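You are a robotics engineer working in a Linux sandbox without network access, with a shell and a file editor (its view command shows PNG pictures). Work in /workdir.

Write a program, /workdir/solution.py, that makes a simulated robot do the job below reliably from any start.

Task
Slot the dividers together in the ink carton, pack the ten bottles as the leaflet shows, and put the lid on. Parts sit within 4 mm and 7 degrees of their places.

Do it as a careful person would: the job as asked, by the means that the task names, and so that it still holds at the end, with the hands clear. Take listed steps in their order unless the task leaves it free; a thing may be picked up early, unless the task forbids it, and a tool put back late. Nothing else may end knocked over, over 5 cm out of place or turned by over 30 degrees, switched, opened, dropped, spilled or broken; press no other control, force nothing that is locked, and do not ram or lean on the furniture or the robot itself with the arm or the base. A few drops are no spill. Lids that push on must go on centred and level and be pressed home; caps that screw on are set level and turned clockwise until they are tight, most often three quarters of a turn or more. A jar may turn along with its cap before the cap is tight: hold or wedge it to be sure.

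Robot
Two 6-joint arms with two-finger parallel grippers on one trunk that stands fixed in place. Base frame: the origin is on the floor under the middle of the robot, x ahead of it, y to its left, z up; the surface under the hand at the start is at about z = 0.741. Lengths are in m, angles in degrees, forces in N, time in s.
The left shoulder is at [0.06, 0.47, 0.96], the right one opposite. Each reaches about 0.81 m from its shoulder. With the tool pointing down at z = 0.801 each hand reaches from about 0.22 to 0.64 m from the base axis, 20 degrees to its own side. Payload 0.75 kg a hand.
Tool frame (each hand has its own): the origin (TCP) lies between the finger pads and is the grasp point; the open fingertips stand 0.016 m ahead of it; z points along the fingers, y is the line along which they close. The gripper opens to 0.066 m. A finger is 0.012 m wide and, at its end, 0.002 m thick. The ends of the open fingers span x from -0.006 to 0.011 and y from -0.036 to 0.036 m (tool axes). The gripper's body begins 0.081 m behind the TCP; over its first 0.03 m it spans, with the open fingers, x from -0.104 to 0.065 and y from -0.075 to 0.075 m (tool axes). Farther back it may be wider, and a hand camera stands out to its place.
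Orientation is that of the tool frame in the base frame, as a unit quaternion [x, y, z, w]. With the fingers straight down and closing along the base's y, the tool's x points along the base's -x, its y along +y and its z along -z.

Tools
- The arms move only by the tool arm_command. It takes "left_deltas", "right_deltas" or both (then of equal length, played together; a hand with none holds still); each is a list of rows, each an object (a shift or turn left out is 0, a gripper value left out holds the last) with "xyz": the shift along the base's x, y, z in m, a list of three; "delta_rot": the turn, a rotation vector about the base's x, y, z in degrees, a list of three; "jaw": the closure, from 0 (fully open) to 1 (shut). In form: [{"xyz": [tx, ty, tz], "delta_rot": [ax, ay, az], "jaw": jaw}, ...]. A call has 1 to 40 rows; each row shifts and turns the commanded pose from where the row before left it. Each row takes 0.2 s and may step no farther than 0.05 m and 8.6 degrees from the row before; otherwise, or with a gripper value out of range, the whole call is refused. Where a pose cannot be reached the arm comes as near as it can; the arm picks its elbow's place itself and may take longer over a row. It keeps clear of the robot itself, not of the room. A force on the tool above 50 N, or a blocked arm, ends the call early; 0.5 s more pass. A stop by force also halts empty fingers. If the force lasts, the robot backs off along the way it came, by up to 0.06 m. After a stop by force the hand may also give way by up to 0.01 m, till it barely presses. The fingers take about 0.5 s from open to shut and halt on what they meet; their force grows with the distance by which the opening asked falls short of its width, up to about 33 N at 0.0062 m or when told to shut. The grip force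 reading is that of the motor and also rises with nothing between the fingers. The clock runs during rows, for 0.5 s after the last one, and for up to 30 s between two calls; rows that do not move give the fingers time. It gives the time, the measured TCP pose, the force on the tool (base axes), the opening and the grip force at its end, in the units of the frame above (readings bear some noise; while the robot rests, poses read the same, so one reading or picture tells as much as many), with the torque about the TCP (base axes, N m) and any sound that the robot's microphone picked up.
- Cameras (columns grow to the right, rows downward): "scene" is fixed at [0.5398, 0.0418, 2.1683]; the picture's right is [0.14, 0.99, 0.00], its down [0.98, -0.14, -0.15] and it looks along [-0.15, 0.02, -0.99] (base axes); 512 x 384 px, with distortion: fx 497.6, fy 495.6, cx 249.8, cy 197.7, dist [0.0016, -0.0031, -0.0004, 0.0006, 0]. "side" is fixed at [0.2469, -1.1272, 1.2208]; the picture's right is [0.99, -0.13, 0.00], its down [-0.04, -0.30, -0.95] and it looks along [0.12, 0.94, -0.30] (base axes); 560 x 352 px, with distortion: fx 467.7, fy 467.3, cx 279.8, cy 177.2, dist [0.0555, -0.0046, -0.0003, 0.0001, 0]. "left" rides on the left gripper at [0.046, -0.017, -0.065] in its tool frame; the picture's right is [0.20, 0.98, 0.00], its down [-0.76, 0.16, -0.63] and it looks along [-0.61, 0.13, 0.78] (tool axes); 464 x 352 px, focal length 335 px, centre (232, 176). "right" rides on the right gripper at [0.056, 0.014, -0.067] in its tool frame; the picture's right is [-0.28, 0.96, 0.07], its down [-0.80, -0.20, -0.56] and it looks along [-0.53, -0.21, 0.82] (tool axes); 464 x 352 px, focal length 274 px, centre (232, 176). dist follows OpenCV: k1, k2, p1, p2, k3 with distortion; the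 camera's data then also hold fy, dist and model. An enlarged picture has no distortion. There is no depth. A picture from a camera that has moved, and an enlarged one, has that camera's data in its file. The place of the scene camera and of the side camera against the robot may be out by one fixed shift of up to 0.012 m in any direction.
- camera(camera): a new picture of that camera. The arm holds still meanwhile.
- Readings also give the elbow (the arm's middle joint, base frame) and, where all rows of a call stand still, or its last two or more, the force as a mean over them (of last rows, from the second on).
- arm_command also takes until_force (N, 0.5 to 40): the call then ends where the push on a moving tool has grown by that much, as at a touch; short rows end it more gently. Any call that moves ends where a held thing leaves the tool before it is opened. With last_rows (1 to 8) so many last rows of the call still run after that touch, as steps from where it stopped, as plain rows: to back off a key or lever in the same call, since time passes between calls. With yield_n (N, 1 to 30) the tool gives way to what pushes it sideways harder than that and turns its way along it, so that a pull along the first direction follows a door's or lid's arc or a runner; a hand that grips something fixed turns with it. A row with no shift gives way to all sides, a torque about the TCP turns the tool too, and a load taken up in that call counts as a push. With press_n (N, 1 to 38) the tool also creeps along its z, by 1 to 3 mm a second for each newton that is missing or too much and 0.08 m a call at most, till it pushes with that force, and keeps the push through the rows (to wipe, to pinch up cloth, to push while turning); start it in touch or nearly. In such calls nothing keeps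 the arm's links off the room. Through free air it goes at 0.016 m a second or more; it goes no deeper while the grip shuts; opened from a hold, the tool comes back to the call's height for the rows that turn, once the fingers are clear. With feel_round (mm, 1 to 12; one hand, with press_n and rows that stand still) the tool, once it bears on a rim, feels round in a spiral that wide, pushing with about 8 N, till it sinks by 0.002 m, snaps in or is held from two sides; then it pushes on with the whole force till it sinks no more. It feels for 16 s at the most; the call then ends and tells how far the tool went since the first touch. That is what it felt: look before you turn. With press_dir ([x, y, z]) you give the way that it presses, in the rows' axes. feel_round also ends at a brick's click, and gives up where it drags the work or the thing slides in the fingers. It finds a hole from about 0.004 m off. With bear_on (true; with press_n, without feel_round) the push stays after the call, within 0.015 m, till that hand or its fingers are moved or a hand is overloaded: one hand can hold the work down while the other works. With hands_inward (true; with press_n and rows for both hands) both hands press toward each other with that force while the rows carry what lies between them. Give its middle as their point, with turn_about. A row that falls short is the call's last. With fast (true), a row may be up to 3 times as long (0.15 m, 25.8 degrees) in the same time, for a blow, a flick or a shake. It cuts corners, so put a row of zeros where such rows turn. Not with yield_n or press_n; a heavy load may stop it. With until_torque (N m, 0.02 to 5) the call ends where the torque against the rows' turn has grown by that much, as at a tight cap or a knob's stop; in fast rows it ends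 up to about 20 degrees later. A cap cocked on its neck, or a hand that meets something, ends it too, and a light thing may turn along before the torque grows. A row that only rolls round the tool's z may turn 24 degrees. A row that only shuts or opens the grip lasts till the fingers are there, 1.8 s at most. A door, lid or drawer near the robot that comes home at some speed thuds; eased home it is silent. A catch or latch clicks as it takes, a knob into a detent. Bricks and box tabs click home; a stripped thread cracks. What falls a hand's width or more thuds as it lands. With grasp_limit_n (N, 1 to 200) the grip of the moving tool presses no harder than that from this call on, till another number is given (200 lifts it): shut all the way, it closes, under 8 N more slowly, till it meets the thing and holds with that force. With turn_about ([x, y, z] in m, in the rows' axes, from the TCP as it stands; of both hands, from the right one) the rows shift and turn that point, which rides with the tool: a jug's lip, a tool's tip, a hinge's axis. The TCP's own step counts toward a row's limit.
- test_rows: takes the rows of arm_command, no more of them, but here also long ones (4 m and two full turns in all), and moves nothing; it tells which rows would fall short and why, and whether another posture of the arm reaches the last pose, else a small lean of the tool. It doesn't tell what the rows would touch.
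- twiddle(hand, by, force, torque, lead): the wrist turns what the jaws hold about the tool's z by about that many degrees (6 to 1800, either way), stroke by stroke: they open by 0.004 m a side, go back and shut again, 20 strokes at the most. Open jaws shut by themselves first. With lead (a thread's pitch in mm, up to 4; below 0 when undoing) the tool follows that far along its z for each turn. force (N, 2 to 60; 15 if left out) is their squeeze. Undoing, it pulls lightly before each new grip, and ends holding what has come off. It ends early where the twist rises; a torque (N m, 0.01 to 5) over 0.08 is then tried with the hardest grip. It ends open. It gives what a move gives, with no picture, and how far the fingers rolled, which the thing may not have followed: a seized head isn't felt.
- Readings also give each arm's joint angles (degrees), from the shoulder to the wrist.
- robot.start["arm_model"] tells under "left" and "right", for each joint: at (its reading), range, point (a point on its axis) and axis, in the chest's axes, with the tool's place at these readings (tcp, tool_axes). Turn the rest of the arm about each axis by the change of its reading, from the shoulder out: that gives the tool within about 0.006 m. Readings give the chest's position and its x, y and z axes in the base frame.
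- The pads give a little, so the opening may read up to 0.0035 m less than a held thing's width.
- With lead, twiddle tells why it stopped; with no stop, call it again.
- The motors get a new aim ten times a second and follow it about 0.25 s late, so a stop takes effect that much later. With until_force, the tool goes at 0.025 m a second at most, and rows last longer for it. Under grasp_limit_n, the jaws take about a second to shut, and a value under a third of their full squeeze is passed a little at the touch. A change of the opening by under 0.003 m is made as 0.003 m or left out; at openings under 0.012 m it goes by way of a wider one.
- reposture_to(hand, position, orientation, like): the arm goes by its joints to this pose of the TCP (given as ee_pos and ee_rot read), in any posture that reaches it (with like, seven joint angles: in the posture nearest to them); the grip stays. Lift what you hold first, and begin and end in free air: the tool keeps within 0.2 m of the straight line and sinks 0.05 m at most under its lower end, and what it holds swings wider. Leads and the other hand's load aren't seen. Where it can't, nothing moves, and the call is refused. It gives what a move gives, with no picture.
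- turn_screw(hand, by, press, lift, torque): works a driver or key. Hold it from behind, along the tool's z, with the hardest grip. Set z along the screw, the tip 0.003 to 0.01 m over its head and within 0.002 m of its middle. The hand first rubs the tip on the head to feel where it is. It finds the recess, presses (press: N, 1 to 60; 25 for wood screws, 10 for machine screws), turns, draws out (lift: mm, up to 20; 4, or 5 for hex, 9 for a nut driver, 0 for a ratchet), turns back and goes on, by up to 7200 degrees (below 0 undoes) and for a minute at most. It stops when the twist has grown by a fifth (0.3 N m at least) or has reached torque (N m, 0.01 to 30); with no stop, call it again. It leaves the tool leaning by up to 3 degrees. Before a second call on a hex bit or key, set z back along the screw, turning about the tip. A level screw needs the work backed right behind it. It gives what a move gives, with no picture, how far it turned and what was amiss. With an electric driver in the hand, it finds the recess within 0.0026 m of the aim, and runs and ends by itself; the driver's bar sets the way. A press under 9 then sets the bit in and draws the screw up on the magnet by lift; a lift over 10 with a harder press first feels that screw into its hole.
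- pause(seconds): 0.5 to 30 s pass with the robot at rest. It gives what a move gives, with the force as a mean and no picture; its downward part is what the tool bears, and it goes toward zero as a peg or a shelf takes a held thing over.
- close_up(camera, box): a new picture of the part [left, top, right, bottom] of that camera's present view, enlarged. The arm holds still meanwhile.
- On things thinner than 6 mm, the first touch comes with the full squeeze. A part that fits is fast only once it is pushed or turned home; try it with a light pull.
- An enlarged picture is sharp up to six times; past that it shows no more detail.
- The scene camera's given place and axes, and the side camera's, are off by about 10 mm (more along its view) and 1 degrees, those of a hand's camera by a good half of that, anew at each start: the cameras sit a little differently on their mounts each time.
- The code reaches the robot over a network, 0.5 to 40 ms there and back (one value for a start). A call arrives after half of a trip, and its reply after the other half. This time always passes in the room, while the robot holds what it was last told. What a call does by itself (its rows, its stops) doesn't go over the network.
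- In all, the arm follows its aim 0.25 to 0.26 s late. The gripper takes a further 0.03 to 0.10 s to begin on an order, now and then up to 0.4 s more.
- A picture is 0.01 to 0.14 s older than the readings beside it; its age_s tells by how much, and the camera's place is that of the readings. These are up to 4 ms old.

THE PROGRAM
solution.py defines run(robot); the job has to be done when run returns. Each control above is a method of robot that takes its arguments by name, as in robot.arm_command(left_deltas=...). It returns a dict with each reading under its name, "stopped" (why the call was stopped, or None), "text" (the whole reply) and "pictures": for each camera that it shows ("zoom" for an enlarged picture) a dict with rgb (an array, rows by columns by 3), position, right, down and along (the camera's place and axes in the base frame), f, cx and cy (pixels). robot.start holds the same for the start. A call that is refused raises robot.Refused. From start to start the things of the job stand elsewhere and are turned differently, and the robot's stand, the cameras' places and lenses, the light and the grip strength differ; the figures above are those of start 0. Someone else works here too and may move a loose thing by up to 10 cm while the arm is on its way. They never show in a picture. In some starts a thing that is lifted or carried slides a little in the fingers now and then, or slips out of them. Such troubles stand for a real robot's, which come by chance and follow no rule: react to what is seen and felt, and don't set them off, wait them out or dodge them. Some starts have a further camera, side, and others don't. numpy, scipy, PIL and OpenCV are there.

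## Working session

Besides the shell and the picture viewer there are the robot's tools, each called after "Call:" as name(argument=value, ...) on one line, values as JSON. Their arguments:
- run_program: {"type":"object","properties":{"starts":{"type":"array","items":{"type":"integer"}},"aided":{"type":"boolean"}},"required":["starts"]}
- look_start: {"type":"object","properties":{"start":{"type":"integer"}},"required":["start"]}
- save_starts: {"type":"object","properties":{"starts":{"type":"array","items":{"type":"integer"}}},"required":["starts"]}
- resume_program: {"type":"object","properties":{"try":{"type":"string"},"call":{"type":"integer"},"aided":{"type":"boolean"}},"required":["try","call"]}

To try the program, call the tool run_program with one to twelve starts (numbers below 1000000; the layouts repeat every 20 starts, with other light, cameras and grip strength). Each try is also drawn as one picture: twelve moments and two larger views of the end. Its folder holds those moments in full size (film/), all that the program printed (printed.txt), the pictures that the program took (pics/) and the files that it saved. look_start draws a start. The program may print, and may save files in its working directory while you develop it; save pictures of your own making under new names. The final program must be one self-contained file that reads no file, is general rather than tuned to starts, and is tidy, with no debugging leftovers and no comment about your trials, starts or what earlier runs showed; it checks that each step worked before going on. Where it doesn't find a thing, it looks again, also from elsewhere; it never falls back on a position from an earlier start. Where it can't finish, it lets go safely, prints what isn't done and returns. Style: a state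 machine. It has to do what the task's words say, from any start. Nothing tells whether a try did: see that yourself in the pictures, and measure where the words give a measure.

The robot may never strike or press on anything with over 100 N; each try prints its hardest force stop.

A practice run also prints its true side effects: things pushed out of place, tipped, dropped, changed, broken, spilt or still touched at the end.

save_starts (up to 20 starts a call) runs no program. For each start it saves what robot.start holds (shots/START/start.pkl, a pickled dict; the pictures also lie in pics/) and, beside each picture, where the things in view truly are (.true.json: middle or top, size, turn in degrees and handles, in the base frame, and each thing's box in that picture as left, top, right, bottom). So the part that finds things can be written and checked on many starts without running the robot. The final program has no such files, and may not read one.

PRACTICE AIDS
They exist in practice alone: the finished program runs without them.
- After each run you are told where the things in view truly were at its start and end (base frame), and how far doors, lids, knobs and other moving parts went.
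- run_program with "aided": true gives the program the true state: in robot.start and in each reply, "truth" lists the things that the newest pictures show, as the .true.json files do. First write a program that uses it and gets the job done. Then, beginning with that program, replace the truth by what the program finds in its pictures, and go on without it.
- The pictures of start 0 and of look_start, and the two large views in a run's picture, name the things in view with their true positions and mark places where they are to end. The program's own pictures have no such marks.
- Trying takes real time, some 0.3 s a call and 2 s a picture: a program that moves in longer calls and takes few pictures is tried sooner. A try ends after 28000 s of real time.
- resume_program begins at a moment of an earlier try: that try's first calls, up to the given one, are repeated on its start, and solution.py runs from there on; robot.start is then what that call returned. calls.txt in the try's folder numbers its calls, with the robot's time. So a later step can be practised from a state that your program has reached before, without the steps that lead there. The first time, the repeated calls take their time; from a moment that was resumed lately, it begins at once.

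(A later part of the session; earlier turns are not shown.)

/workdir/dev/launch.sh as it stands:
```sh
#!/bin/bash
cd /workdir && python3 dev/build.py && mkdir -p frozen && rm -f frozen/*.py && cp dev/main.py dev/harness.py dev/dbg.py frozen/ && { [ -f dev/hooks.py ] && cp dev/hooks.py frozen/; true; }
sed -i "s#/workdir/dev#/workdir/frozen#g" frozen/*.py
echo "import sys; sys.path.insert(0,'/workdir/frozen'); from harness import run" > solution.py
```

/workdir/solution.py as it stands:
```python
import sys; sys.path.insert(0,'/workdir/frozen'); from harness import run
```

Call:
run_program(starts=[300,301,302,303,305,308,309,311,314,315,316,317], aided=true)

```text
start 300: the program ran to its end; ended at 7 s after 3 calls; force stops 0; side effects: none; picture: runs/029_start300/film.png
truly, at the start (base frame, m): ink carton middle [0.364, 0.112, 0.773], turned 127.0 degrees; long divider middle [0.363, 0.404, 0.778], turned 99.0 degrees; short divider middle [0.223, 0.381, 0.778], turned 99.0 degrees; short divider middle [0.254, 0.407, 0.778], turned 100.0 degrees; short divider middle [0.293, 0.392, 0.778], turned 99.0 degrees; short divider middle [0.328, 0.398, 0.778], turned 99.0 degrees; ink bottle middle [0.543, 0.066, 0.784], turned -74.0 degrees; ink bottle middle [0.256, -0.33, 0.784], turned 19.0 degrees; ink bottle middle [0.332, -0.07, 0.784], turned -103.0 degrees; ink bottle middle [0.424, -0.112, 0.784], turned -78.0 degrees; ink bottle middle [0.53, -0.238, 0.784], turned 69.0 degrees; ink bottle middle [0.437, -0.214, 0.784], turned -76.0 degrees; ink bottle middle [0.534, -0.125, 0.784], turned -100.0 degrees; ink bottle middle [0.355, -0.122, 0.784], turned -165.0 degrees; ink bottle middle [0.253, -0.25, 0.784], turned -95.0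 degrees; ink bottle middle [0.382, -0.339, 0.784], turned -117.0 degrees
truly, at the end (base frame, m): ink carton middle [0.364, 0.112, 0.773], turned 127.0 degrees; long divider middle [0.363, 0.404, 0.778], turned 99.0 degrees; short divider middle [0.223, 0.381, 0.778], turned 99.0 degrees; short divider middle [0.254, 0.407, 0.778], turned 100.0 degrees; short divider middle [0.293, 0.392, 0.778], turned 99.0 degrees; short divider middle [0.328, 0.398, 0.778], turned 99.0 degrees; ink bottle middle [0.543, 0.066, 0.784], turned -74.0 degrees; ink bottle middle [0.256, -0.33, 0.784], turned 19.0 degrees; ink bottle middle [0.332, -0.07, 0.784], turned -103.0 degrees; ink bottle middle [0.424, -0.112, 0.784], turned -78.0 degrees; ink bottle middle [0.53, -0.238, 0.784], turned 69.0 degrees; ink bottle middle [0.437, -0.214, 0.784], turned -76.0 degrees; ink bottle middle [0.534, -0.125, 0.784], turned -100.0 degrees; ink bottle middle [0.355, -0.122, 0.784], turned -165.0 degrees; ink bottle middle [0.253, -0.25, 0.784], turned -95.0 degrees; ink bottle middle [0.382, -0.339, 0.784], turned -117.0 degrees
^^^^^^
  File "/workdir/frozen/harness.py", line 98, in <lambda>
    wrap(Arm,'drive',lambda s,r,b,*a,**k: P('      mv',R.n,s.side[0],s.pose[:3,3]*1000,'off',step_between(s.intent,s.pose)/U,'lead',(s.wish+s.sag+s.heading*s.slack-s.joints.reading)/DEG,''.join('-0+'[int(h)+1] for h in s.heading),'gap %.1f'%(s.gap*1000),'F',np.array(R.last[s.side+'_force'])),lambda *a,**k: flush())
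                                                                                                                                                            ^^^^^^^
AttributeError: 'Arm' object has no attribute 'slack'

packed 0 cpu 0

start 301: the program ran to its end; ended at 5 s after 3 calls; force stops 0; side effects: none; picture: runs/029_start301/film.png
truly, at the start (base frame, m): ink carton middle [0.481, 0.105, 0.76], turned 44.0 degrees; long divider middle [0.495, 0.354, 0.765], turned -97.0 degrees; short divider middle [0.359, 0.369, 0.765], turned 83.0 degrees; short divider middle [0.393, 0.366, 0.765], turned 83.0 degrees; short divider middle [0.427, 0.362, 0.765], turned 83.0 degrees; short divider middle [0.461, 0.358, 0.765], turned 83.0 degrees; ink bottle middle [0.434, -0.041, 0.771], turned -58.0 degrees; ink bottle middle [0.467, -0.173, 0.771], turned -138.0 degrees; ink bottle middle [0.636, -0.056, 0.771], turned -37.0 degrees; ink bottle middle [0.336, 0.191, 0.771], turned -95.0 degrees; ink bottle middle [0.547, -0.412, 0.771], turned 179.0 degrees; ink bottle middle [0.341, 0.009, 0.771], turned 54.0 degrees; ink bottle middle [0.521, -0.024, 0.771], turned -76.0 degrees; ink bottle middle [0.609, -0.291, 0.771], turned 94.0 degrees; ink bottle middle [0.634, 0.219, 0.771], turned -69.0 degrees; ink bottle middle [0.394, -0.204, 0.771], turned -36.0 degrees
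truly, at the end (base frame, m): ink carton middle [0.481, 0.105, 0.76], turned 44.0 degrees; long divider middle [0.495, 0.354, 0.765], turned -97.0 degrees; short divider middle [0.359, 0.369, 0.765], turned 83.0 degrees; short divider middle [0.393, 0.366, 0.765], turned 83.0 degrees; short divider middle [0.427, 0.362, 0.765], turned 83.0 degrees; short divider middle [0.461, 0.358, 0.765], turned 83.0 degrees; ink bottle middle [0.434, -0.041, 0.771], turned -58.0 degrees; ink bottle middle [0.467, -0.173, 0.771], turned -138.0 degrees; ink bottle middle [0.636, -0.056, 0.771], turned -37.0 degrees; ink bottle middle [0.336, 0.191, 0.771], turned -95.0 degrees; ink bottle middle [0.547, -0.412, 0.771], turned 179.0 degrees; ink bottle middle [0.341, 0.009, 0.771], turned 54.0 degrees; ink bottle middle [0.521, -0.024, 0.771], turned -76.0 degrees; ink bottle middle [0.609, -0.291, 0.771], turned 94.0 degrees; ink bottle middle [0.634, 0.219, 0.771], turned -69.0 degrees; ink bottle middle [0.394, -0.204, 0.771], turned -36.0 degrees
^^^^^^
  File "/workdir/frozen/harness.py", line 98, in <lambda>
    wrap(Arm,'drive',lambda s,r,b,*a,**k: P('      mv',R.n,s.side[0],s.pose[:3,3]*1000,'off',step_between(s.intent,s.pose)/U,'lead',(s.wish+s.sag+s.heading*s.slack-s.joints.reading)/DEG,''.join('-0+'[int(h)+1] for h in s.heading),'gap %.1f'%(s.gap*1000),'F',np.array(R.last[s.side+'_force'])),lambda *a,**k: flush())
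                                                                                                                                                            ^^^^^^^
AttributeError: 'Arm' object has no attribute 'slack'

packed 0 cpu 0

start 302: the program ran to its end; ended at 6 s after 3 calls; force stops 0; side effects: none; picture: runs/029_start302/film.png
truly, at the start (base frame, m): ink carton middle [0.409, 0.069, 0.774], turned -111.0 degrees; long divider middle [0.37, 0.396, 0.779], turned 113.0 degrees; short divider middle [0.238, 0.34, 0.779], turned 112.0 degrees; short divider middle [0.271, 0.354, 0.779], turned 113.0 degrees; short divider middle [0.304, 0.368, 0.779], turned 113.0 degrees; short divider middle [0.337, 0.382, 0.779], turned 113.0 degrees; ink bottle middle [0.412, -0.17, 0.785], turned -10.0 degrees; ink bottle middle [0.475, -0.305, 0.785], turned -176.0 degrees; ink bottle middle [0.267, -0.402, 0.785], turned 58.0 degrees; ink bottle middle [0.252, -0.115, 0.785], turned -37.0 degrees; ink bottle middle [0.249, 0.149, 0.785], turned 111.0 degrees; ink bottle middle [0.349, -0.146, 0.785], turned 51.0 degrees; ink bottle middle [0.494, -0.051, 0.785], turned 115.0 degrees; ink bottle middle [0.3, 0.047, 0.785], turned 96.0 degrees; ink bottle middle [0.291, -0.258, 0.785], turned 119.0 degrees; ink bottle middle [0.221, 0.032, 0.785], turned -168.0 degrees
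truly, at the end (base frame, m): ink carton middle [0.409, 0.069, 0.774], turned -111.0 degrees; long divider middle [0.37, 0.396, 0.779], turned 113.0 degrees; short divider middle [0.238, 0.34, 0.779], turned 112.0 degrees; short divider middle [0.271, 0.354, 0.779], turned 113.0 degrees; short divider middle [0.304, 0.368, 0.779], turned 113.0 degrees; short divider middle [0.337, 0.382, 0.779], turned 113.0 degrees; ink bottle middle [0.412, -0.17, 0.785], turned -10.0 degrees; ink bottle middle [0.475, -0.305, 0.785], turned -176.0 degrees; ink bottle middle [0.267, -0.402, 0.785], turned 58.0 degrees; ink bottle middle [0.252, -0.115, 0.785], turned -37.0 degrees; ink bottle middle [0.249, 0.149, 0.785], turned 111.0 degrees; ink bottle middle [0.349, -0.146, 0.785], turned 51.0 degrees; ink bottle middle [0.494, -0.051, 0.785], turned 115.0 degrees; ink bottle middle [0.3, 0.047, 0.785], turned 96.0 degrees; ink bottle middle [0.291, -0.258, 0.785], turned 119.0 degrees; ink bottle middle [0.221, 0.032, 0.785], turned -168.0 degrees
^^^^^^
  File "/workdir/frozen/harness.py", line 98, in <lambda>
    wrap(Arm,'drive',lambda s,r,b,*a,**k: P('      mv',R.n,s.side[0],s.pose[:3,3]*1000,'off',step_between(s.intent,s.pose)/U,'lead',(s.wish+s.sag+s.heading*s.slack-s.joints.reading)/DEG,''.join('-0+'[int(h)+1] for h in s.heading),'gap %.1f'%(s.gap*1000),'F',np.array(R.last[s.side+'_force'])),lambda *a,**k: flush())
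                                                                                                                                                            ^^^^^^^
AttributeError: 'Arm' object has no attribute 'slack'

packed 0 cpu 0

start 303: the program ran to its end; ended at 6 s after 3 calls; force stops 0; side effects: none; picture: runs/029_start303/film.png
truly, at the start (base frame, m): ink carton middle [0.377, -0.018, 0.764], turned -6.0 degrees; long divider middle [0.379, 0.218, 0.769], turned 83.0 degrees; short divider middle [0.241, 0.236, 0.769], turned 83.0 degrees; short divider middle [0.276, 0.231, 0.769], turned -96.0 degrees; short divider middle [0.31, 0.227, 0.769], turned 83.0 degrees; short divider middle [0.345, 0.222, 0.769], turned 83.0 degrees; ink bottle middle [0.259, -0.138, 0.775], turned -127.0 degrees; ink bottle middle [0.375, -0.141, 0.775], turned 167.0 degrees; ink bottle middle [0.362, -0.435, 0.775], turned 126.0 degrees; ink bottle middle [0.281, 0.083, 0.775], turned -115.0 degrees; ink bottle middle [0.405, -0.251, 0.775], turned 135.0 degrees; ink bottle middle [0.528, -0.253, 0.775], turned 90.0 degrees; ink bottle middle [0.311, -0.424, 0.775], turned -48.0 degrees; ink bottle middle [0.249, -0.311, 0.775], turned 18.0 degrees; ink bottle middle [0.325, -0.187, 0.775], turned -143.0 degrees; ink bottle middle [0.461, -0.105, 0.775], turned -97.0 degrees
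truly, at the end (base frame, m): ink carton middle [0.377, -0.018, 0.764], turned -6.0 degrees; long divider middle [0.379, 0.218, 0.769], turned 83.0 degrees; short divider middle [0.241, 0.236, 0.769], turned 83.0 degrees; short divider middle [0.276, 0.231, 0.769], turned -96.0 degrees; short divider middle [0.31, 0.227, 0.769], turned 83.0 degrees; short divider middle [0.345, 0.222, 0.769], turned 83.0 degrees; ink bottle middle [0.259, -0.138, 0.775], turned -127.0 degrees; ink bottle middle [0.375, -0.141, 0.775], turned 167.0 degrees; ink bottle middle [0.362, -0.435, 0.775], turned 126.0 degrees; ink bottle middle [0.281, 0.083, 0.775], turned -115.0 degrees; ink bottle middle [0.405, -0.251, 0.775], turned 135.0 degrees; ink bottle middle [0.528, -0.253, 0.775], turned 90.0 degrees; ink bottle middle [0.311, -0.424, 0.775], turned -48.0 degrees; ink bottle middle [0.249, -0.311, 0.775], turned 18.0 degrees; ink bottle middle [0.325, -0.187, 0.775], turned -143.0 degrees; ink bottle middle [0.461, -0.105, 0.775], turned -97.0 degrees
^^^^^^
  File "/workdir/frozen/harness.py", line 98, in <lambda>
    wrap(Arm,'drive',lambda s,r,b,*a,**k: P('      mv',R.n,s.side[0],s.pose[:3,3]*1000,'off',step_between(s.intent,s.pose)/U,'lead',(s.wish+s.sag+s.heading*s.slack-s.joints.reading)/DEG,''.join('-0+'[int(h)+1] for h in s.heading),'gap %.1f'%(s.gap*1000),'F',np.array(R.last[s.side+'_force'])),lambda *a,**k: flush())
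                                                                                                                                                            ^^^^^^^
AttributeError: 'Arm' object has no attribute 'slack'

packed 0 cpu 0

start 305: the program ran to its end; ended at 6 s after 3 calls; force stops 0; side effects: none; picture: runs/029_start305/film.png
truly, at the start (base frame, m): ink carton middle [0.508, 0.197, 0.763], turned -3.0 degrees; long divider middle [0.458, 0.456, 0.768], turned 64.0 degrees; short divider middle [0.331, 0.517, 0.768], turned -116.0 degrees; short divider middle [0.363, 0.502, 0.768], turned 64.0 degrees; short divider middle [0.395, 0.487, 0.768], turned 64.0 degrees; short divider middle [0.427, 0.471, 0.768], turned 64.0 degrees; ink bottle middle [0.461, -0.198, 0.774], turned 30.0 degrees; ink bottle middle [0.634, 0.015, 0.774], turned -45.0 degrees; ink bottle middle [0.667, -0.182, 0.774], turned -175.0 degrees; ink bottle middle [0.451, -0.346, 0.774], turned -56.0 degrees; ink bottle middle [0.345, 0.164, 0.774], turned -137.0 degrees; ink bottle middle [0.66, -0.05, 0.774], turned 163.0 degrees; ink bottle middle [0.457, 0.029, 0.774], turned -50.0 degrees; ink bottle middle [0.372, -0.172, 0.774], turned 91.0 degrees; ink bottle middle [0.375, -0.009, 0.774], turned 94.0 degrees; ink bottle middle [0.362, -0.226, 0.774], turned -152.0 degrees
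truly, at the end (base frame, m): ink carton middle [0.508, 0.197, 0.763], turned -3.0 degrees; long divider middle [0.458, 0.456, 0.768], turned 64.0 degrees; short divider middle [0.331, 0.517, 0.768], turned -116.0 degrees; short divider middle [0.363, 0.502, 0.768], turned 64.0 degrees; short divider middle [0.395, 0.487, 0.768], turned 64.0 degrees; short divider middle [0.427, 0.471, 0.768], turned 64.0 degrees; ink bottle middle [0.461, -0.198, 0.774], turned 30.0 degrees; ink bottle middle [0.634, 0.015, 0.774], turned -45.0 degrees; ink bottle middle [0.667, -0.182, 0.774], turned -175.0 degrees; ink bottle middle [0.451, -0.346, 0.774], turned -56.0 degrees; ink bottle middle [0.345, 0.164, 0.774], turned -137.0 degrees; ink bottle middle [0.66, -0.05, 0.774], turned 163.0 degrees; ink bottle middle [0.457, 0.029, 0.774], turned -50.0 degrees; ink bottle middle [0.372, -0.172, 0.774], turned 91.0 degrees; ink bottle middle [0.375, -0.009, 0.774], turned 94.0 degrees; ink bottle middle [0.362, -0.226, 0.774], turned -152.0 degrees
^^^^^^
  File "/workdir/frozen/harness.py", line 98, in <lambda>
    wrap(Arm,'drive',lambda s,r,b,*a,**k: P('      mv',R.n,s.side[0],s.pose[:3,3]*1000,'off',step_between(s.intent,s.pose)/U,'lead',(s.wish+s.sag+s.heading*s.slack-s.joints.reading)/DEG,''.join('-0+'[int(h)+1] for h in s.heading),'gap %.1f'%(s.gap*1000),'F',np.array(R.last[s.side+'_force'])),lambda *a,**k: flush())
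                                                                                                                                                            ^^^^^^^
AttributeError: 'Arm' object has no attribute 'slack'

packed 0 cpu 0

start 308: the program ran to its end; ended at 6 s after 3 calls; force stops 0; side effects: none; picture: runs/029_start308/film.png
truly, at the start (base frame, m): ink carton middle [0.546, 0.006, 0.768], turned -94.0 degrees; long divider middle [0.44, 0.219, 0.773], turned 60.0 degrees; short divider middle [0.316, 0.289, 0.773], turned -120.0 degrees; short divider middle [0.347, 0.272, 0.773], turned 60.0 degrees; short divider middle [0.378, 0.254, 0.773], turned 60.0 degrees; short divider middle [0.409, 0.236, 0.773], turned 60.0 degrees; ink bottle middle [0.553, -0.271, 0.779], turned 39.0 degrees; ink bottle middle [0.428, -0.035, 0.779], turned 11.0 degrees; ink bottle middle [0.302, -0.118, 0.779], turned 88.0 degrees; ink bottle middle [0.349, -0.259, 0.779], turned 169.0 degrees; ink bottle middle [0.394, 0.043, 0.779], turned 178.0 degrees; ink bottle middle [0.479, -0.161, 0.779], turned 81.0 degrees; ink bottle middle [0.328, -0.003, 0.779], turned 77.0 degrees; ink bottle middle [0.423, -0.259, 0.779], turned -161.0 degrees; ink bottle middle [0.416, -0.183, 0.779], turned -150.0 degrees; ink bottle middle [0.431, -0.114, 0.779], turned -29.0 degrees
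truly, at the end (base frame, m): ink carton middle [0.546, 0.006, 0.768], turned -94.0 degrees; long divider middle [0.44, 0.219, 0.773], turned 60.0 degrees; short divider middle [0.316, 0.289, 0.773], turned -120.0 degrees; short divider middle [0.347, 0.272, 0.773], turned 60.0 degrees; short divider middle [0.378, 0.254, 0.773], turned 60.0 degrees; short divider middle [0.409, 0.236, 0.773], turned 60.0 degrees; ink bottle middle [0.553, -0.271, 0.779], turned 39.0 degrees; ink bottle middle [0.428, -0.035, 0.779], turned 11.0 degrees; ink bottle middle [0.302, -0.118, 0.779], turned 88.0 degrees; ink bottle middle [0.349, -0.259, 0.779], turned 169.0 degrees; ink bottle middle [0.394, 0.043, 0.779], turned 178.0 degrees; ink bottle middle [0.479, -0.161, 0.779], turned 81.0 degrees; ink bottle middle [0.328, -0.003, 0.779], turned 77.0 degrees; ink bottle middle [0.423, -0.259, 0.779], turned -161.0 degrees; ink bottle middle [0.416, -0.183, 0.779], turned -150.0 degrees; ink bottle middle [0.431, -0.114, 0.779], turned -29.0 degrees
^^^^^^
  File "/workdir/frozen/harness.py", line 98, in <lambda>
    wrap(Arm,'drive',lambda s,r,b,*a,**k: P('      mv',R.n,s.side[0],s.pose[:3,3]*1000,'off',step_between(s.intent,s.pose)/U,'lead',(s.wish+s.sag+s.heading*s.slack-s.joints.reading)/DEG,''.join('-0+'[int(h)+1] for h in s.heading),'gap %.1f'%(s.gap*1000),'F',np.array(R.last[s.side+'_force'])),lambda *a,**k: flush())
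                                                                                                                                                            ^^^^^^^
AttributeError: 'Arm' object has no attribute 'slack'

packed 0 cpu 0

start 309: the program ran to its end; ended at 6 s after 3 calls; force stops 0; side effects: none; picture: runs/029_start309/film.png
truly, at the start (base frame, m): ink carton middle [0.401, 0.13, 0.767], turned -6.0 degrees; long divider middle [0.467, 0.289, 0.772], turned 78.0 degrees; short divider middle [0.333, 0.316, 0.772], turned 79.0 degrees; short divider middle [0.366, 0.309, 0.772], turned 79.0 degrees; short divider middle [0.4, 0.302, 0.772], turned 79.0 degrees; short divider middle [0.433, 0.295, 0.772], turned 79.0 degrees; ink bottle middle [0.318, -0.184, 0.777], turned 2.0 degrees; ink bottle middle [0.268, -0.272, 0.777], turned -175.0 degrees; ink bottle middle [0.551, 0.083, 0.777], turned 23.0 degrees; ink bottle middle [0.321, -0.054, 0.777], turned 152.0 degrees; ink bottle middle [0.486, -0.279, 0.777], turned 44.0 degrees; ink bottle middle [0.257, -0.14, 0.777], turned 68.0 degrees; ink bottle middle [0.427, -0.145, 0.777], turned -149.0 degrees; ink bottle middle [0.414, 0.017, 0.777], turned 34.0 degrees; ink bottle middle [0.259, -0.219, 0.777], turned 87.0 degrees; ink bottle middle [0.263, 0.018, 0.777], turned 5.0 degrees
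truly, at the end (base frame, m): ink carton middle [0.401, 0.13, 0.767], turned -6.0 degrees; long divider middle [0.467, 0.289, 0.772], turned 78.0 degrees; short divider middle [0.333, 0.316, 0.772], turned 79.0 degrees; short divider middle [0.366, 0.309, 0.772], turned 79.0 degrees; short divider middle [0.4, 0.302, 0.772], turned 79.0 degrees; short divider middle [0.433, 0.295, 0.772], turned 79.0 degrees; ink bottle middle [0.318, -0.184, 0.777], turned 2.0 degrees; ink bottle middle [0.268, -0.272, 0.777], turned -175.0 degrees; ink bottle middle [0.551, 0.083, 0.777], turned 23.0 degrees; ink bottle middle [0.321, -0.054, 0.777], turned 152.0 degrees; ink bottle middle [0.486, -0.279, 0.777], turned 44.0 degrees; ink bottle middle [0.257, -0.14, 0.777], turned 68.0 degrees; ink bottle middle [0.427, -0.145, 0.777], turned -149.0 degrees; ink bottle middle [0.414, 0.017, 0.777], turned 34.0 degrees; ink bottle middle [0.259, -0.219, 0.777], turned 87.0 degrees; ink bottle middle [0.263, 0.018, 0.777], turned 5.0 degrees
^^^^^^
  File "/workdir/frozen/harness.py", line 98, in <lambda>
    wrap(Arm,'drive',lambda s,r,b,*a,**k: P('      mv',R.n,s.side[0],s.pose[:3,3]*1000,'off',step_between(s.intent,s.pose)/U,'lead',(s.wish+s.sag+s.heading*s.slack-s.joints.reading)/DEG,''.join('-0+'[int(h)+1] for h in s.heading),'gap %.1f'%(s.gap*1000),'F',np.array(R.last[s.side+'_force'])),lambda *a,**k: flush())
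                                                                                                                                                            ^^^^^^^
AttributeError: 'Arm' object has no attribute 'slack'

packed 0 cpu 0

start 311: the program ran to its end; ended at 6 s after 3 calls; force stops 0; side effects: none; picture: runs/029_start311/film.png
truly, at the start (base frame, m): ink carton middle [0.485, 0.207, 0.768], turned 53.0 degrees; long divider middle [0.349, 0.41, 0.772], turned 91.0 degrees; short divider middle [0.215, 0.408, 0.772], turned 91.0 degrees; short divider middle [0.249, 0.409, 0.772], turned 91.0 degrees; short divider middle [0.282, 0.409, 0.772], turned 91.0 degrees; short divider middle [0.316, 0.41, 0.772], turned 91.0 degrees; ink bottle middle [0.565, -0.346, 0.778], turned 44.0 degrees; ink bottle middle [0.347, 0.176, 0.778], turned 80.0 degrees; ink bottle middle [0.526, -0.206, 0.778], turned 177.0 degrees; ink bottle middle [0.29, -0.018, 0.778], turned 8.0 degrees; ink bottle middle [0.305, -0.307, 0.778], turned 54.0 degrees; ink bottle middle [0.359, -0.185, 0.778], turned 135.0 degrees; ink bottle middle [0.302, -0.098, 0.778], turned 38.0 degrees; ink bottle middle [0.299, 0.039, 0.778], turned -4.0 degrees; ink bottle middle [0.44, -0.127, 0.778], turned -129.0 degrees; ink bottle middle [0.294, 0.164, 0.778], turned -175.0 degrees
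truly, at the end (base frame, m): ink carton middle [0.485, 0.207, 0.768], turned 53.0 degrees; long divider middle [0.349, 0.41, 0.772], turned 91.0 degrees; short divider middle [0.215, 0.408, 0.772], turned 91.0 degrees; short divider middle [0.249, 0.409, 0.772], turned 91.0 degrees; short divider middle [0.282, 0.409, 0.772], turned 91.0 degrees; short divider middle [0.316, 0.41, 0.772], turned 91.0 degrees; ink bottle middle [0.565, -0.346, 0.778], turned 44.0 degrees; ink bottle middle [0.347, 0.176, 0.778], turned 80.0 degrees; ink bottle middle [0.526, -0.206, 0.778], turned 177.0 degrees; ink bottle middle [0.29, -0.018, 0.778], turned 8.0 degrees; ink bottle middle [0.305, -0.307, 0.778], turned 54.0 degrees; ink bottle middle [0.359, -0.185, 0.778], turned 135.0 degrees; ink bottle middle [0.302, -0.098, 0.778], turned 38.0 degrees; ink bottle middle [0.299, 0.039, 0.778], turned -4.0 degrees; ink bottle middle [0.44, -0.127, 0.778], turned -129.0 degrees; ink bottle middle [0.294, 0.164, 0.778], turned -175.0 degrees
^^^^^^
  File "/workdir/frozen/harness.py", line 98, in <lambda>
    wrap(Arm,'drive',lambda s,r,b,*a,**k: P('      mv',R.n,s.side[0],s.pose[:3,3]*1000,'off',step_between(s.intent,s.pose)/U,'lead',(s.wish+s.sag+s.heading*s.slack-s.joints.reading)/DEG,''.join('-0+'[int(h)+1] for h in s.heading),'gap %.1f'%(s.gap*1000),'F',np.array(R.last[s.side+'_force'])),lambda *a,**k: flush())
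                                                                                                                                                            ^^^^^^^
AttributeError: 'Arm' object has no attribute 'slack'

packed 0 cpu 0

start 314: the program ran to its end; ended at 6 s after 3 calls; force stops 0; side effects: none; picture: runs/029_start314/film.png
truly, at the start (base frame, m): ink carton middle [0.446, 0.028, 0.768], turned -85.0 degrees; long divider middle [0.403, 0.359, 0.773], turned 123.0 degrees; short divider middle [0.288, 0.285, 0.773], turned 123.0 degrees; short divider middle [0.317, 0.303, 0.773], turned 123.0 degrees; short divider middle [0.346, 0.322, 0.773], turned 123.0 degrees; short divider middle [0.374, 0.34, 0.773], turned 123.0 degrees; ink bottle middle [0.447, -0.169, 0.779], turned -138.0 degrees; ink bottle middle [0.297, -0.385, 0.779], turned 131.0 degrees; ink bottle middle [0.464, -0.328, 0.779], turned 54.0 degrees; ink bottle middle [0.393, -0.15, 0.779], turned -86.0 degrees; ink bottle middle [0.29, -0.03, 0.779], turned 24.0 degrees; ink bottle middle [0.587, -0.121, 0.779], turned -98.0 degrees; ink bottle middle [0.304, 0.165, 0.779], turned 136.0 degrees; ink bottle middle [0.341, -0.258, 0.779], turned -59.0 degrees; ink bottle middle [0.51, -0.241, 0.779], turned 174.0 degrees; ink bottle middle [0.554, 0.051, 0.779], turned 70.0 degrees
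truly, at the end (base frame, m): ink carton middle [0.446, 0.028, 0.768], turned -85.0 degrees; long divider middle [0.403, 0.359, 0.773], turned 123.0 degrees; short divider middle [0.288, 0.285, 0.773], turned 123.0 degrees; short divider middle [0.317, 0.303, 0.773], turned 123.0 degrees; short divider middle [0.346, 0.322, 0.773], turned 123.0 degrees; short divider middle [0.374, 0.34, 0.773], turned 123.0 degrees; ink bottle middle [0.447, -0.169, 0.779], turned -138.0 degrees; ink bottle middle [0.297, -0.385, 0.779], turned 131.0 degrees; ink bottle middle [0.464, -0.328, 0.779], turned 54.0 degrees; ink bottle middle [0.393, -0.15, 0.779], turned -86.0 degrees; ink bottle middle [0.29, -0.03, 0.779], turned 24.0 degrees; ink bottle middle [0.587, -0.121, 0.779], turned -98.0 degrees; ink bottle middle [0.304, 0.165, 0.779], turned 136.0 degrees; ink bottle middle [0.341, -0.258, 0.779], turned -59.0 degrees; ink bottle middle [0.51, -0.241, 0.779], turned 174.0 degrees; ink bottle middle [0.554, 0.051, 0.779], turned 70.0 degrees
^^^^^^
  File "/workdir/frozen/harness.py", line 98, in <lambda>
    wrap(Arm,'drive',lambda s,r,b,*a,**k: P('      mv',R.n,s.side[0],s.pose[:3,3]*1000,'off',step_between(s.intent,s.pose)/U,'lead',(s.wish+s.sag+s.heading*s.slack-s.joints.reading)/DEG,''.join('-0+'[int(h)+1] for h in s.heading),'gap %.1f'%(s.gap*1000),'F',np.array(R.last[s.side+'_force'])),lambda *a,**k: flush())
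                                                                                                                                                            ^^^^^^^
AttributeError: 'Arm' object has no attribute 'slack'

packed 0 cpu 0

start 315: the program ran to its end; ended at 7 s after 3 calls; force stops 0; side effects: none; picture: runs/029_start315/film.png
truly, at the start (base frame, m): ink carton middle [0.479, 0.028, 0.761], turned 163.0 degrees; long divider middle [0.507, 0.223, 0.765], turned 115.0 degrees; short divider middle [0.385, 0.165, 0.765], turned 116.0 degrees; short divider middle [0.416, 0.18, 0.765], turned 115.0 degrees; short divider middle [0.446, 0.194, 0.765], turned 115.0 degrees; short divider middle [0.476, 0.209, 0.765], turned -66.0 degrees; ink bottle middle [0.326, -0.151, 0.771], turned -138.0 degrees; ink bottle middle [0.399, -0.319, 0.771], turned -68.0 degrees; ink bottle middle [0.418, -0.127, 0.771], turned -161.0 degrees; ink bottle middle [0.539, -0.288, 0.771], turned -15.0 degrees; ink bottle middle [0.339, -0.021, 0.771], turned 26.0 degrees; ink bottle middle [0.612, -0.421, 0.771], turned -106.0 degrees; ink bottle middle [0.389, -0.411, 0.771], turned 39.0 degrees; ink bottle middle [0.489, -0.383, 0.771], turned -170.0 degrees; ink bottle middle [0.491, -0.112, 0.771], turned 6.0 degrees; ink bottle middle [0.595, -0.127, 0.771], turned -100.0 degrees
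truly, at the end (base frame, m): ink carton middle [0.479, 0.028, 0.761], turned 163.0 degrees; long divider middle [0.507, 0.223, 0.765], turned 115.0 degrees; short divider middle [0.385, 0.165, 0.765], turned 116.0 degrees; short divider middle [0.416, 0.18, 0.765], turned 115.0 degrees; short divider middle [0.446, 0.194, 0.765], turned 115.0 degrees; short divider middle [0.476, 0.209, 0.765], turned -66.0 degrees; ink bottle middle [0.326, -0.151, 0.771], turned -138.0 degrees; ink bottle middle [0.399, -0.319, 0.771], turned -68.0 degrees; ink bottle middle [0.418, -0.127, 0.771], turned -161.0 degrees; ink bottle middle [0.539, -0.288, 0.771], turned -15.0 degrees; ink bottle middle [0.339, -0.021, 0.771], turned 26.0 degrees; ink bottle middle [0.612, -0.421, 0.771], turned -106.0 degrees; ink bottle middle [0.389, -0.411, 0.771], turned 39.0 degrees; ink bottle middle [0.489, -0.383, 0.771], turned -170.0 degrees; ink bottle middle [0.491, -0.112, 0.771], turned 6.0 degrees; ink bottle middle [0.595, -0.127, 0.771], turned -100.0 degrees
^^^^^^
  File "/workdir/frozen/harness.py", line 98, in <lambda>
    wrap(Arm,'drive',lambda s,r,b,*a,**k: P('      mv',R.n,s.side[0],s.pose[:3,3]*1000,'off',step_between(s.intent,s.pose)/U,'lead',(s.wish+s.sag+s.heading*s.slack-s.joints.reading)/DEG,''.join('-0+'[int(h)+1] for h in s.heading),'gap %.1f'%(s.gap*1000),'F',np.array(R.last[s.side+'_force'])),lambda *a,**k: flush())
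                                                                                                                                                            ^^^^^^^
AttributeError: 'Arm' object has no attribute 'slack'

packed 0 cpu 0

start 316: the program ran to its end; ended at 6 s after 3 calls; force stops 0; side effects: none; picture: runs/029_start316/film.png
truly, at the start (base frame, m): ink carton middle [0.419, 0.185, 0.76], turned -62.0 degrees; long divider middle [0.419, 0.46, 0.765], turned 69.0 degrees; short divider middle [0.293, 0.509, 0.765], turned 69.0 degrees; short divider middle [0.324, 0.496, 0.765], turned 69.0 degrees; short divider middle [0.356, 0.484, 0.765], turned 69.0 degrees; short divider middle [0.387, 0.472, 0.765], turned 69.0 degrees; ink bottle middle [0.34, -0.346, 0.77], turned -152.0 degrees; ink bottle middle [0.389, -0.061, 0.77], turned -93.0 degrees; ink bottle middle [0.284, -0.112, 0.77], turned -12.0 degrees; ink bottle middle [0.392, -0.174, 0.77], turned -5.0 degrees; ink bottle middle [0.512, -0.015, 0.77], turned -55.0 degrees; ink bottle middle [0.612, -0.122, 0.77], turned -159.0 degrees; ink bottle middle [0.314, 0.052, 0.77], turned 23.0 degrees; ink bottle middle [0.337, -0.073, 0.77], turned -121.0 degrees; ink bottle middle [0.526, -0.174, 0.77], turned -35.0 degrees; ink bottle middle [0.49, -0.358, 0.77], turned 139.0 degrees
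truly, at the end (base frame, m): ink carton middle [0.419, 0.185, 0.76], turned -62.0 degrees; long divider middle [0.419, 0.46, 0.765], turned 69.0 degrees; short divider middle [0.293, 0.509, 0.765], turned 69.0 degrees; short divider middle [0.324, 0.496, 0.765], turned 69.0 degrees; short divider middle [0.356, 0.484, 0.765], turned 69.0 degrees; short divider middle [0.387, 0.472, 0.765], turned 69.0 degrees; ink bottle middle [0.34, -0.346, 0.77], turned -152.0 degrees; ink bottle middle [0.389, -0.061, 0.77], turned -93.0 degrees; ink bottle middle [0.284, -0.112, 0.77], turned -12.0 degrees; ink bottle middle [0.392, -0.174, 0.77], turned -5.0 degrees; ink bottle middle [0.512, -0.015, 0.77], turned -55.0 degrees; ink bottle middle [0.612, -0.122, 0.77], turned -159.0 degrees; ink bottle middle [0.314, 0.052, 0.77], turned 23.0 degrees; ink bottle middle [0.337, -0.073, 0.77], turned -121.0 degrees; ink bottle middle [0.526, -0.174, 0.77], turned -35.0 degrees; ink bottle middle [0.49, -0.358, 0.77], turned 139.0 degrees
^^^^^^
  File "/workdir/frozen/harness.py", line 98, in <lambda>
    wrap(Arm,'drive',lambda s,r,b,*a,**k: P('      mv',R.n,s.side[0],s.pose[:3,3]*1000,'off',step_between(s.intent,s.pose)/U,'lead',(s.wish+s.sag+s.heading*s.slack-s.joints.reading)/DEG,''.join('-0+'[int(h)+1] for h in s.heading),'gap %.1f'%(s.gap*1000),'F',np.array(R.last[s.side+'_force'])),lambda *a,**k: flush())
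                                                                                                                                                            ^^^^^^^
AttributeError: 'Arm' object has no attribute 'slack'

packed 0 cpu 0

start 317: the program ran to its end; ended at 6 s after 3 calls; force stops 0; side effects: none; picture: runs/029_start317/film.png
truly, at the start (base frame, m): ink carton middle [0.517, 0.184, 0.771], turned 14.0 degrees; long divider middle [0.422, 0.425, 0.776], turned 67.0 degrees; short divider middle [0.298, 0.477, 0.776], turned 67.0 degrees; short divider middle [0.329, 0.464, 0.776], turned 67.0 degrees; short divider middle [0.36, 0.451, 0.776], turned -113.0 degrees; short divider middle [0.391, 0.438, 0.776], turned 67.0 degrees; ink bottle middle [0.429, -0.368, 0.782], turned 173.0 degrees; ink bottle middle [0.494, -0.112, 0.782], turned 128.0 degrees; ink bottle middle [0.473, -0.183, 0.782], turned 27.0 degrees; ink bottle middle [0.423, 0.002, 0.782], turned 84.0 degrees; ink bottle middle [0.34, -0.026, 0.782], turned -63.0 degrees; ink bottle middle [0.277, -0.356, 0.782], turned 75.0 degrees; ink bottle middle [0.583, -0.254, 0.782], turned 147.0 degrees; ink bottle middle [0.302, -0.197, 0.782], turned -129.0 degrees; ink bottle middle [0.293, -0.094, 0.782], turned -167.0 degrees; ink bottle middle [0.383, -0.408, 0.782], turned -28.0 degrees
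truly, at the end (base frame, m): ink carton middle [0.517, 0.184, 0.771], turned 14.0 degrees; long divider middle [0.422, 0.425, 0.776], turned 67.0 degrees; short divider middle [0.298, 0.477, 0.776], turned 67.0 degrees; short divider middle [0.329, 0.464, 0.776], turned 67.0 degrees; short divider middle [0.36, 0.451, 0.776], turned -113.0 degrees; short divider middle [0.391, 0.438, 0.776], turned 67.0 degrees; ink bottle middle [0.429, -0.368, 0.782], turned 173.0 degrees; ink bottle middle [0.494, -0.112, 0.782], turned 128.0 degrees; ink bottle middle [0.473, -0.183, 0.782], turned 27.0 degrees; ink bottle middle [0.423, 0.002, 0.782], turned 84.0 degrees; ink bottle middle [0.34, -0.026, 0.782], turned -63.0 degrees; ink bottle middle [0.277, -0.356, 0.782], turned 75.0 degrees; ink bottle middle [0.583, -0.254, 0.782], turned 147.0 degrees; ink bottle middle [0.302, -0.197, 0.782], turned -129.0 degrees; ink bottle middle [0.293, -0.094, 0.782], turned -167.0 degrees; ink bottle middle [0.383, -0.408, 0.782], turned -28.0 degrees
^^^^^^
  File "/workdir/frozen/harness.py", line 98, in <lambda>
    wrap(Arm,'drive',lambda s,r,b,*a,**k: P('      mv',R.n,s.side[0],s.pose[:3,3]*1000,'off',step_between(s.intent,s.pose)/U,'lead',(s.wish+s.sag+s.heading*s.slack-s.joints.reading)/DEG,''.join('-0+'[int(h)+1] for h in s.heading),'gap %.1f'%(s.gap*1000),'F',np.array(R.last[s.side+'_force'])),lambda *a,**k: flush())
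                                                                                                                                                            ^^^^^^^
AttributeError: 'Arm' object has no attribute 'slack'

packed 0 cpu 0
```

```bash
cd /workdir && sed -i 's/s.heading\*s.slack-/s.heading*slack(s.wish)-/' dev/harness.py && cat >> dev/launch.sh <<'E'
python3 dev/harness.py runs/024_start204 70 2>&1 | tail -5; grep -E "^[0-9]+ t" /tmp/rp/log.txt | tail -1 | cut -c1-80
E
dev/launch.sh; rm -rf runs/029_*
```

```text
2149 lines
70 t164 GRASP>take_up 
```

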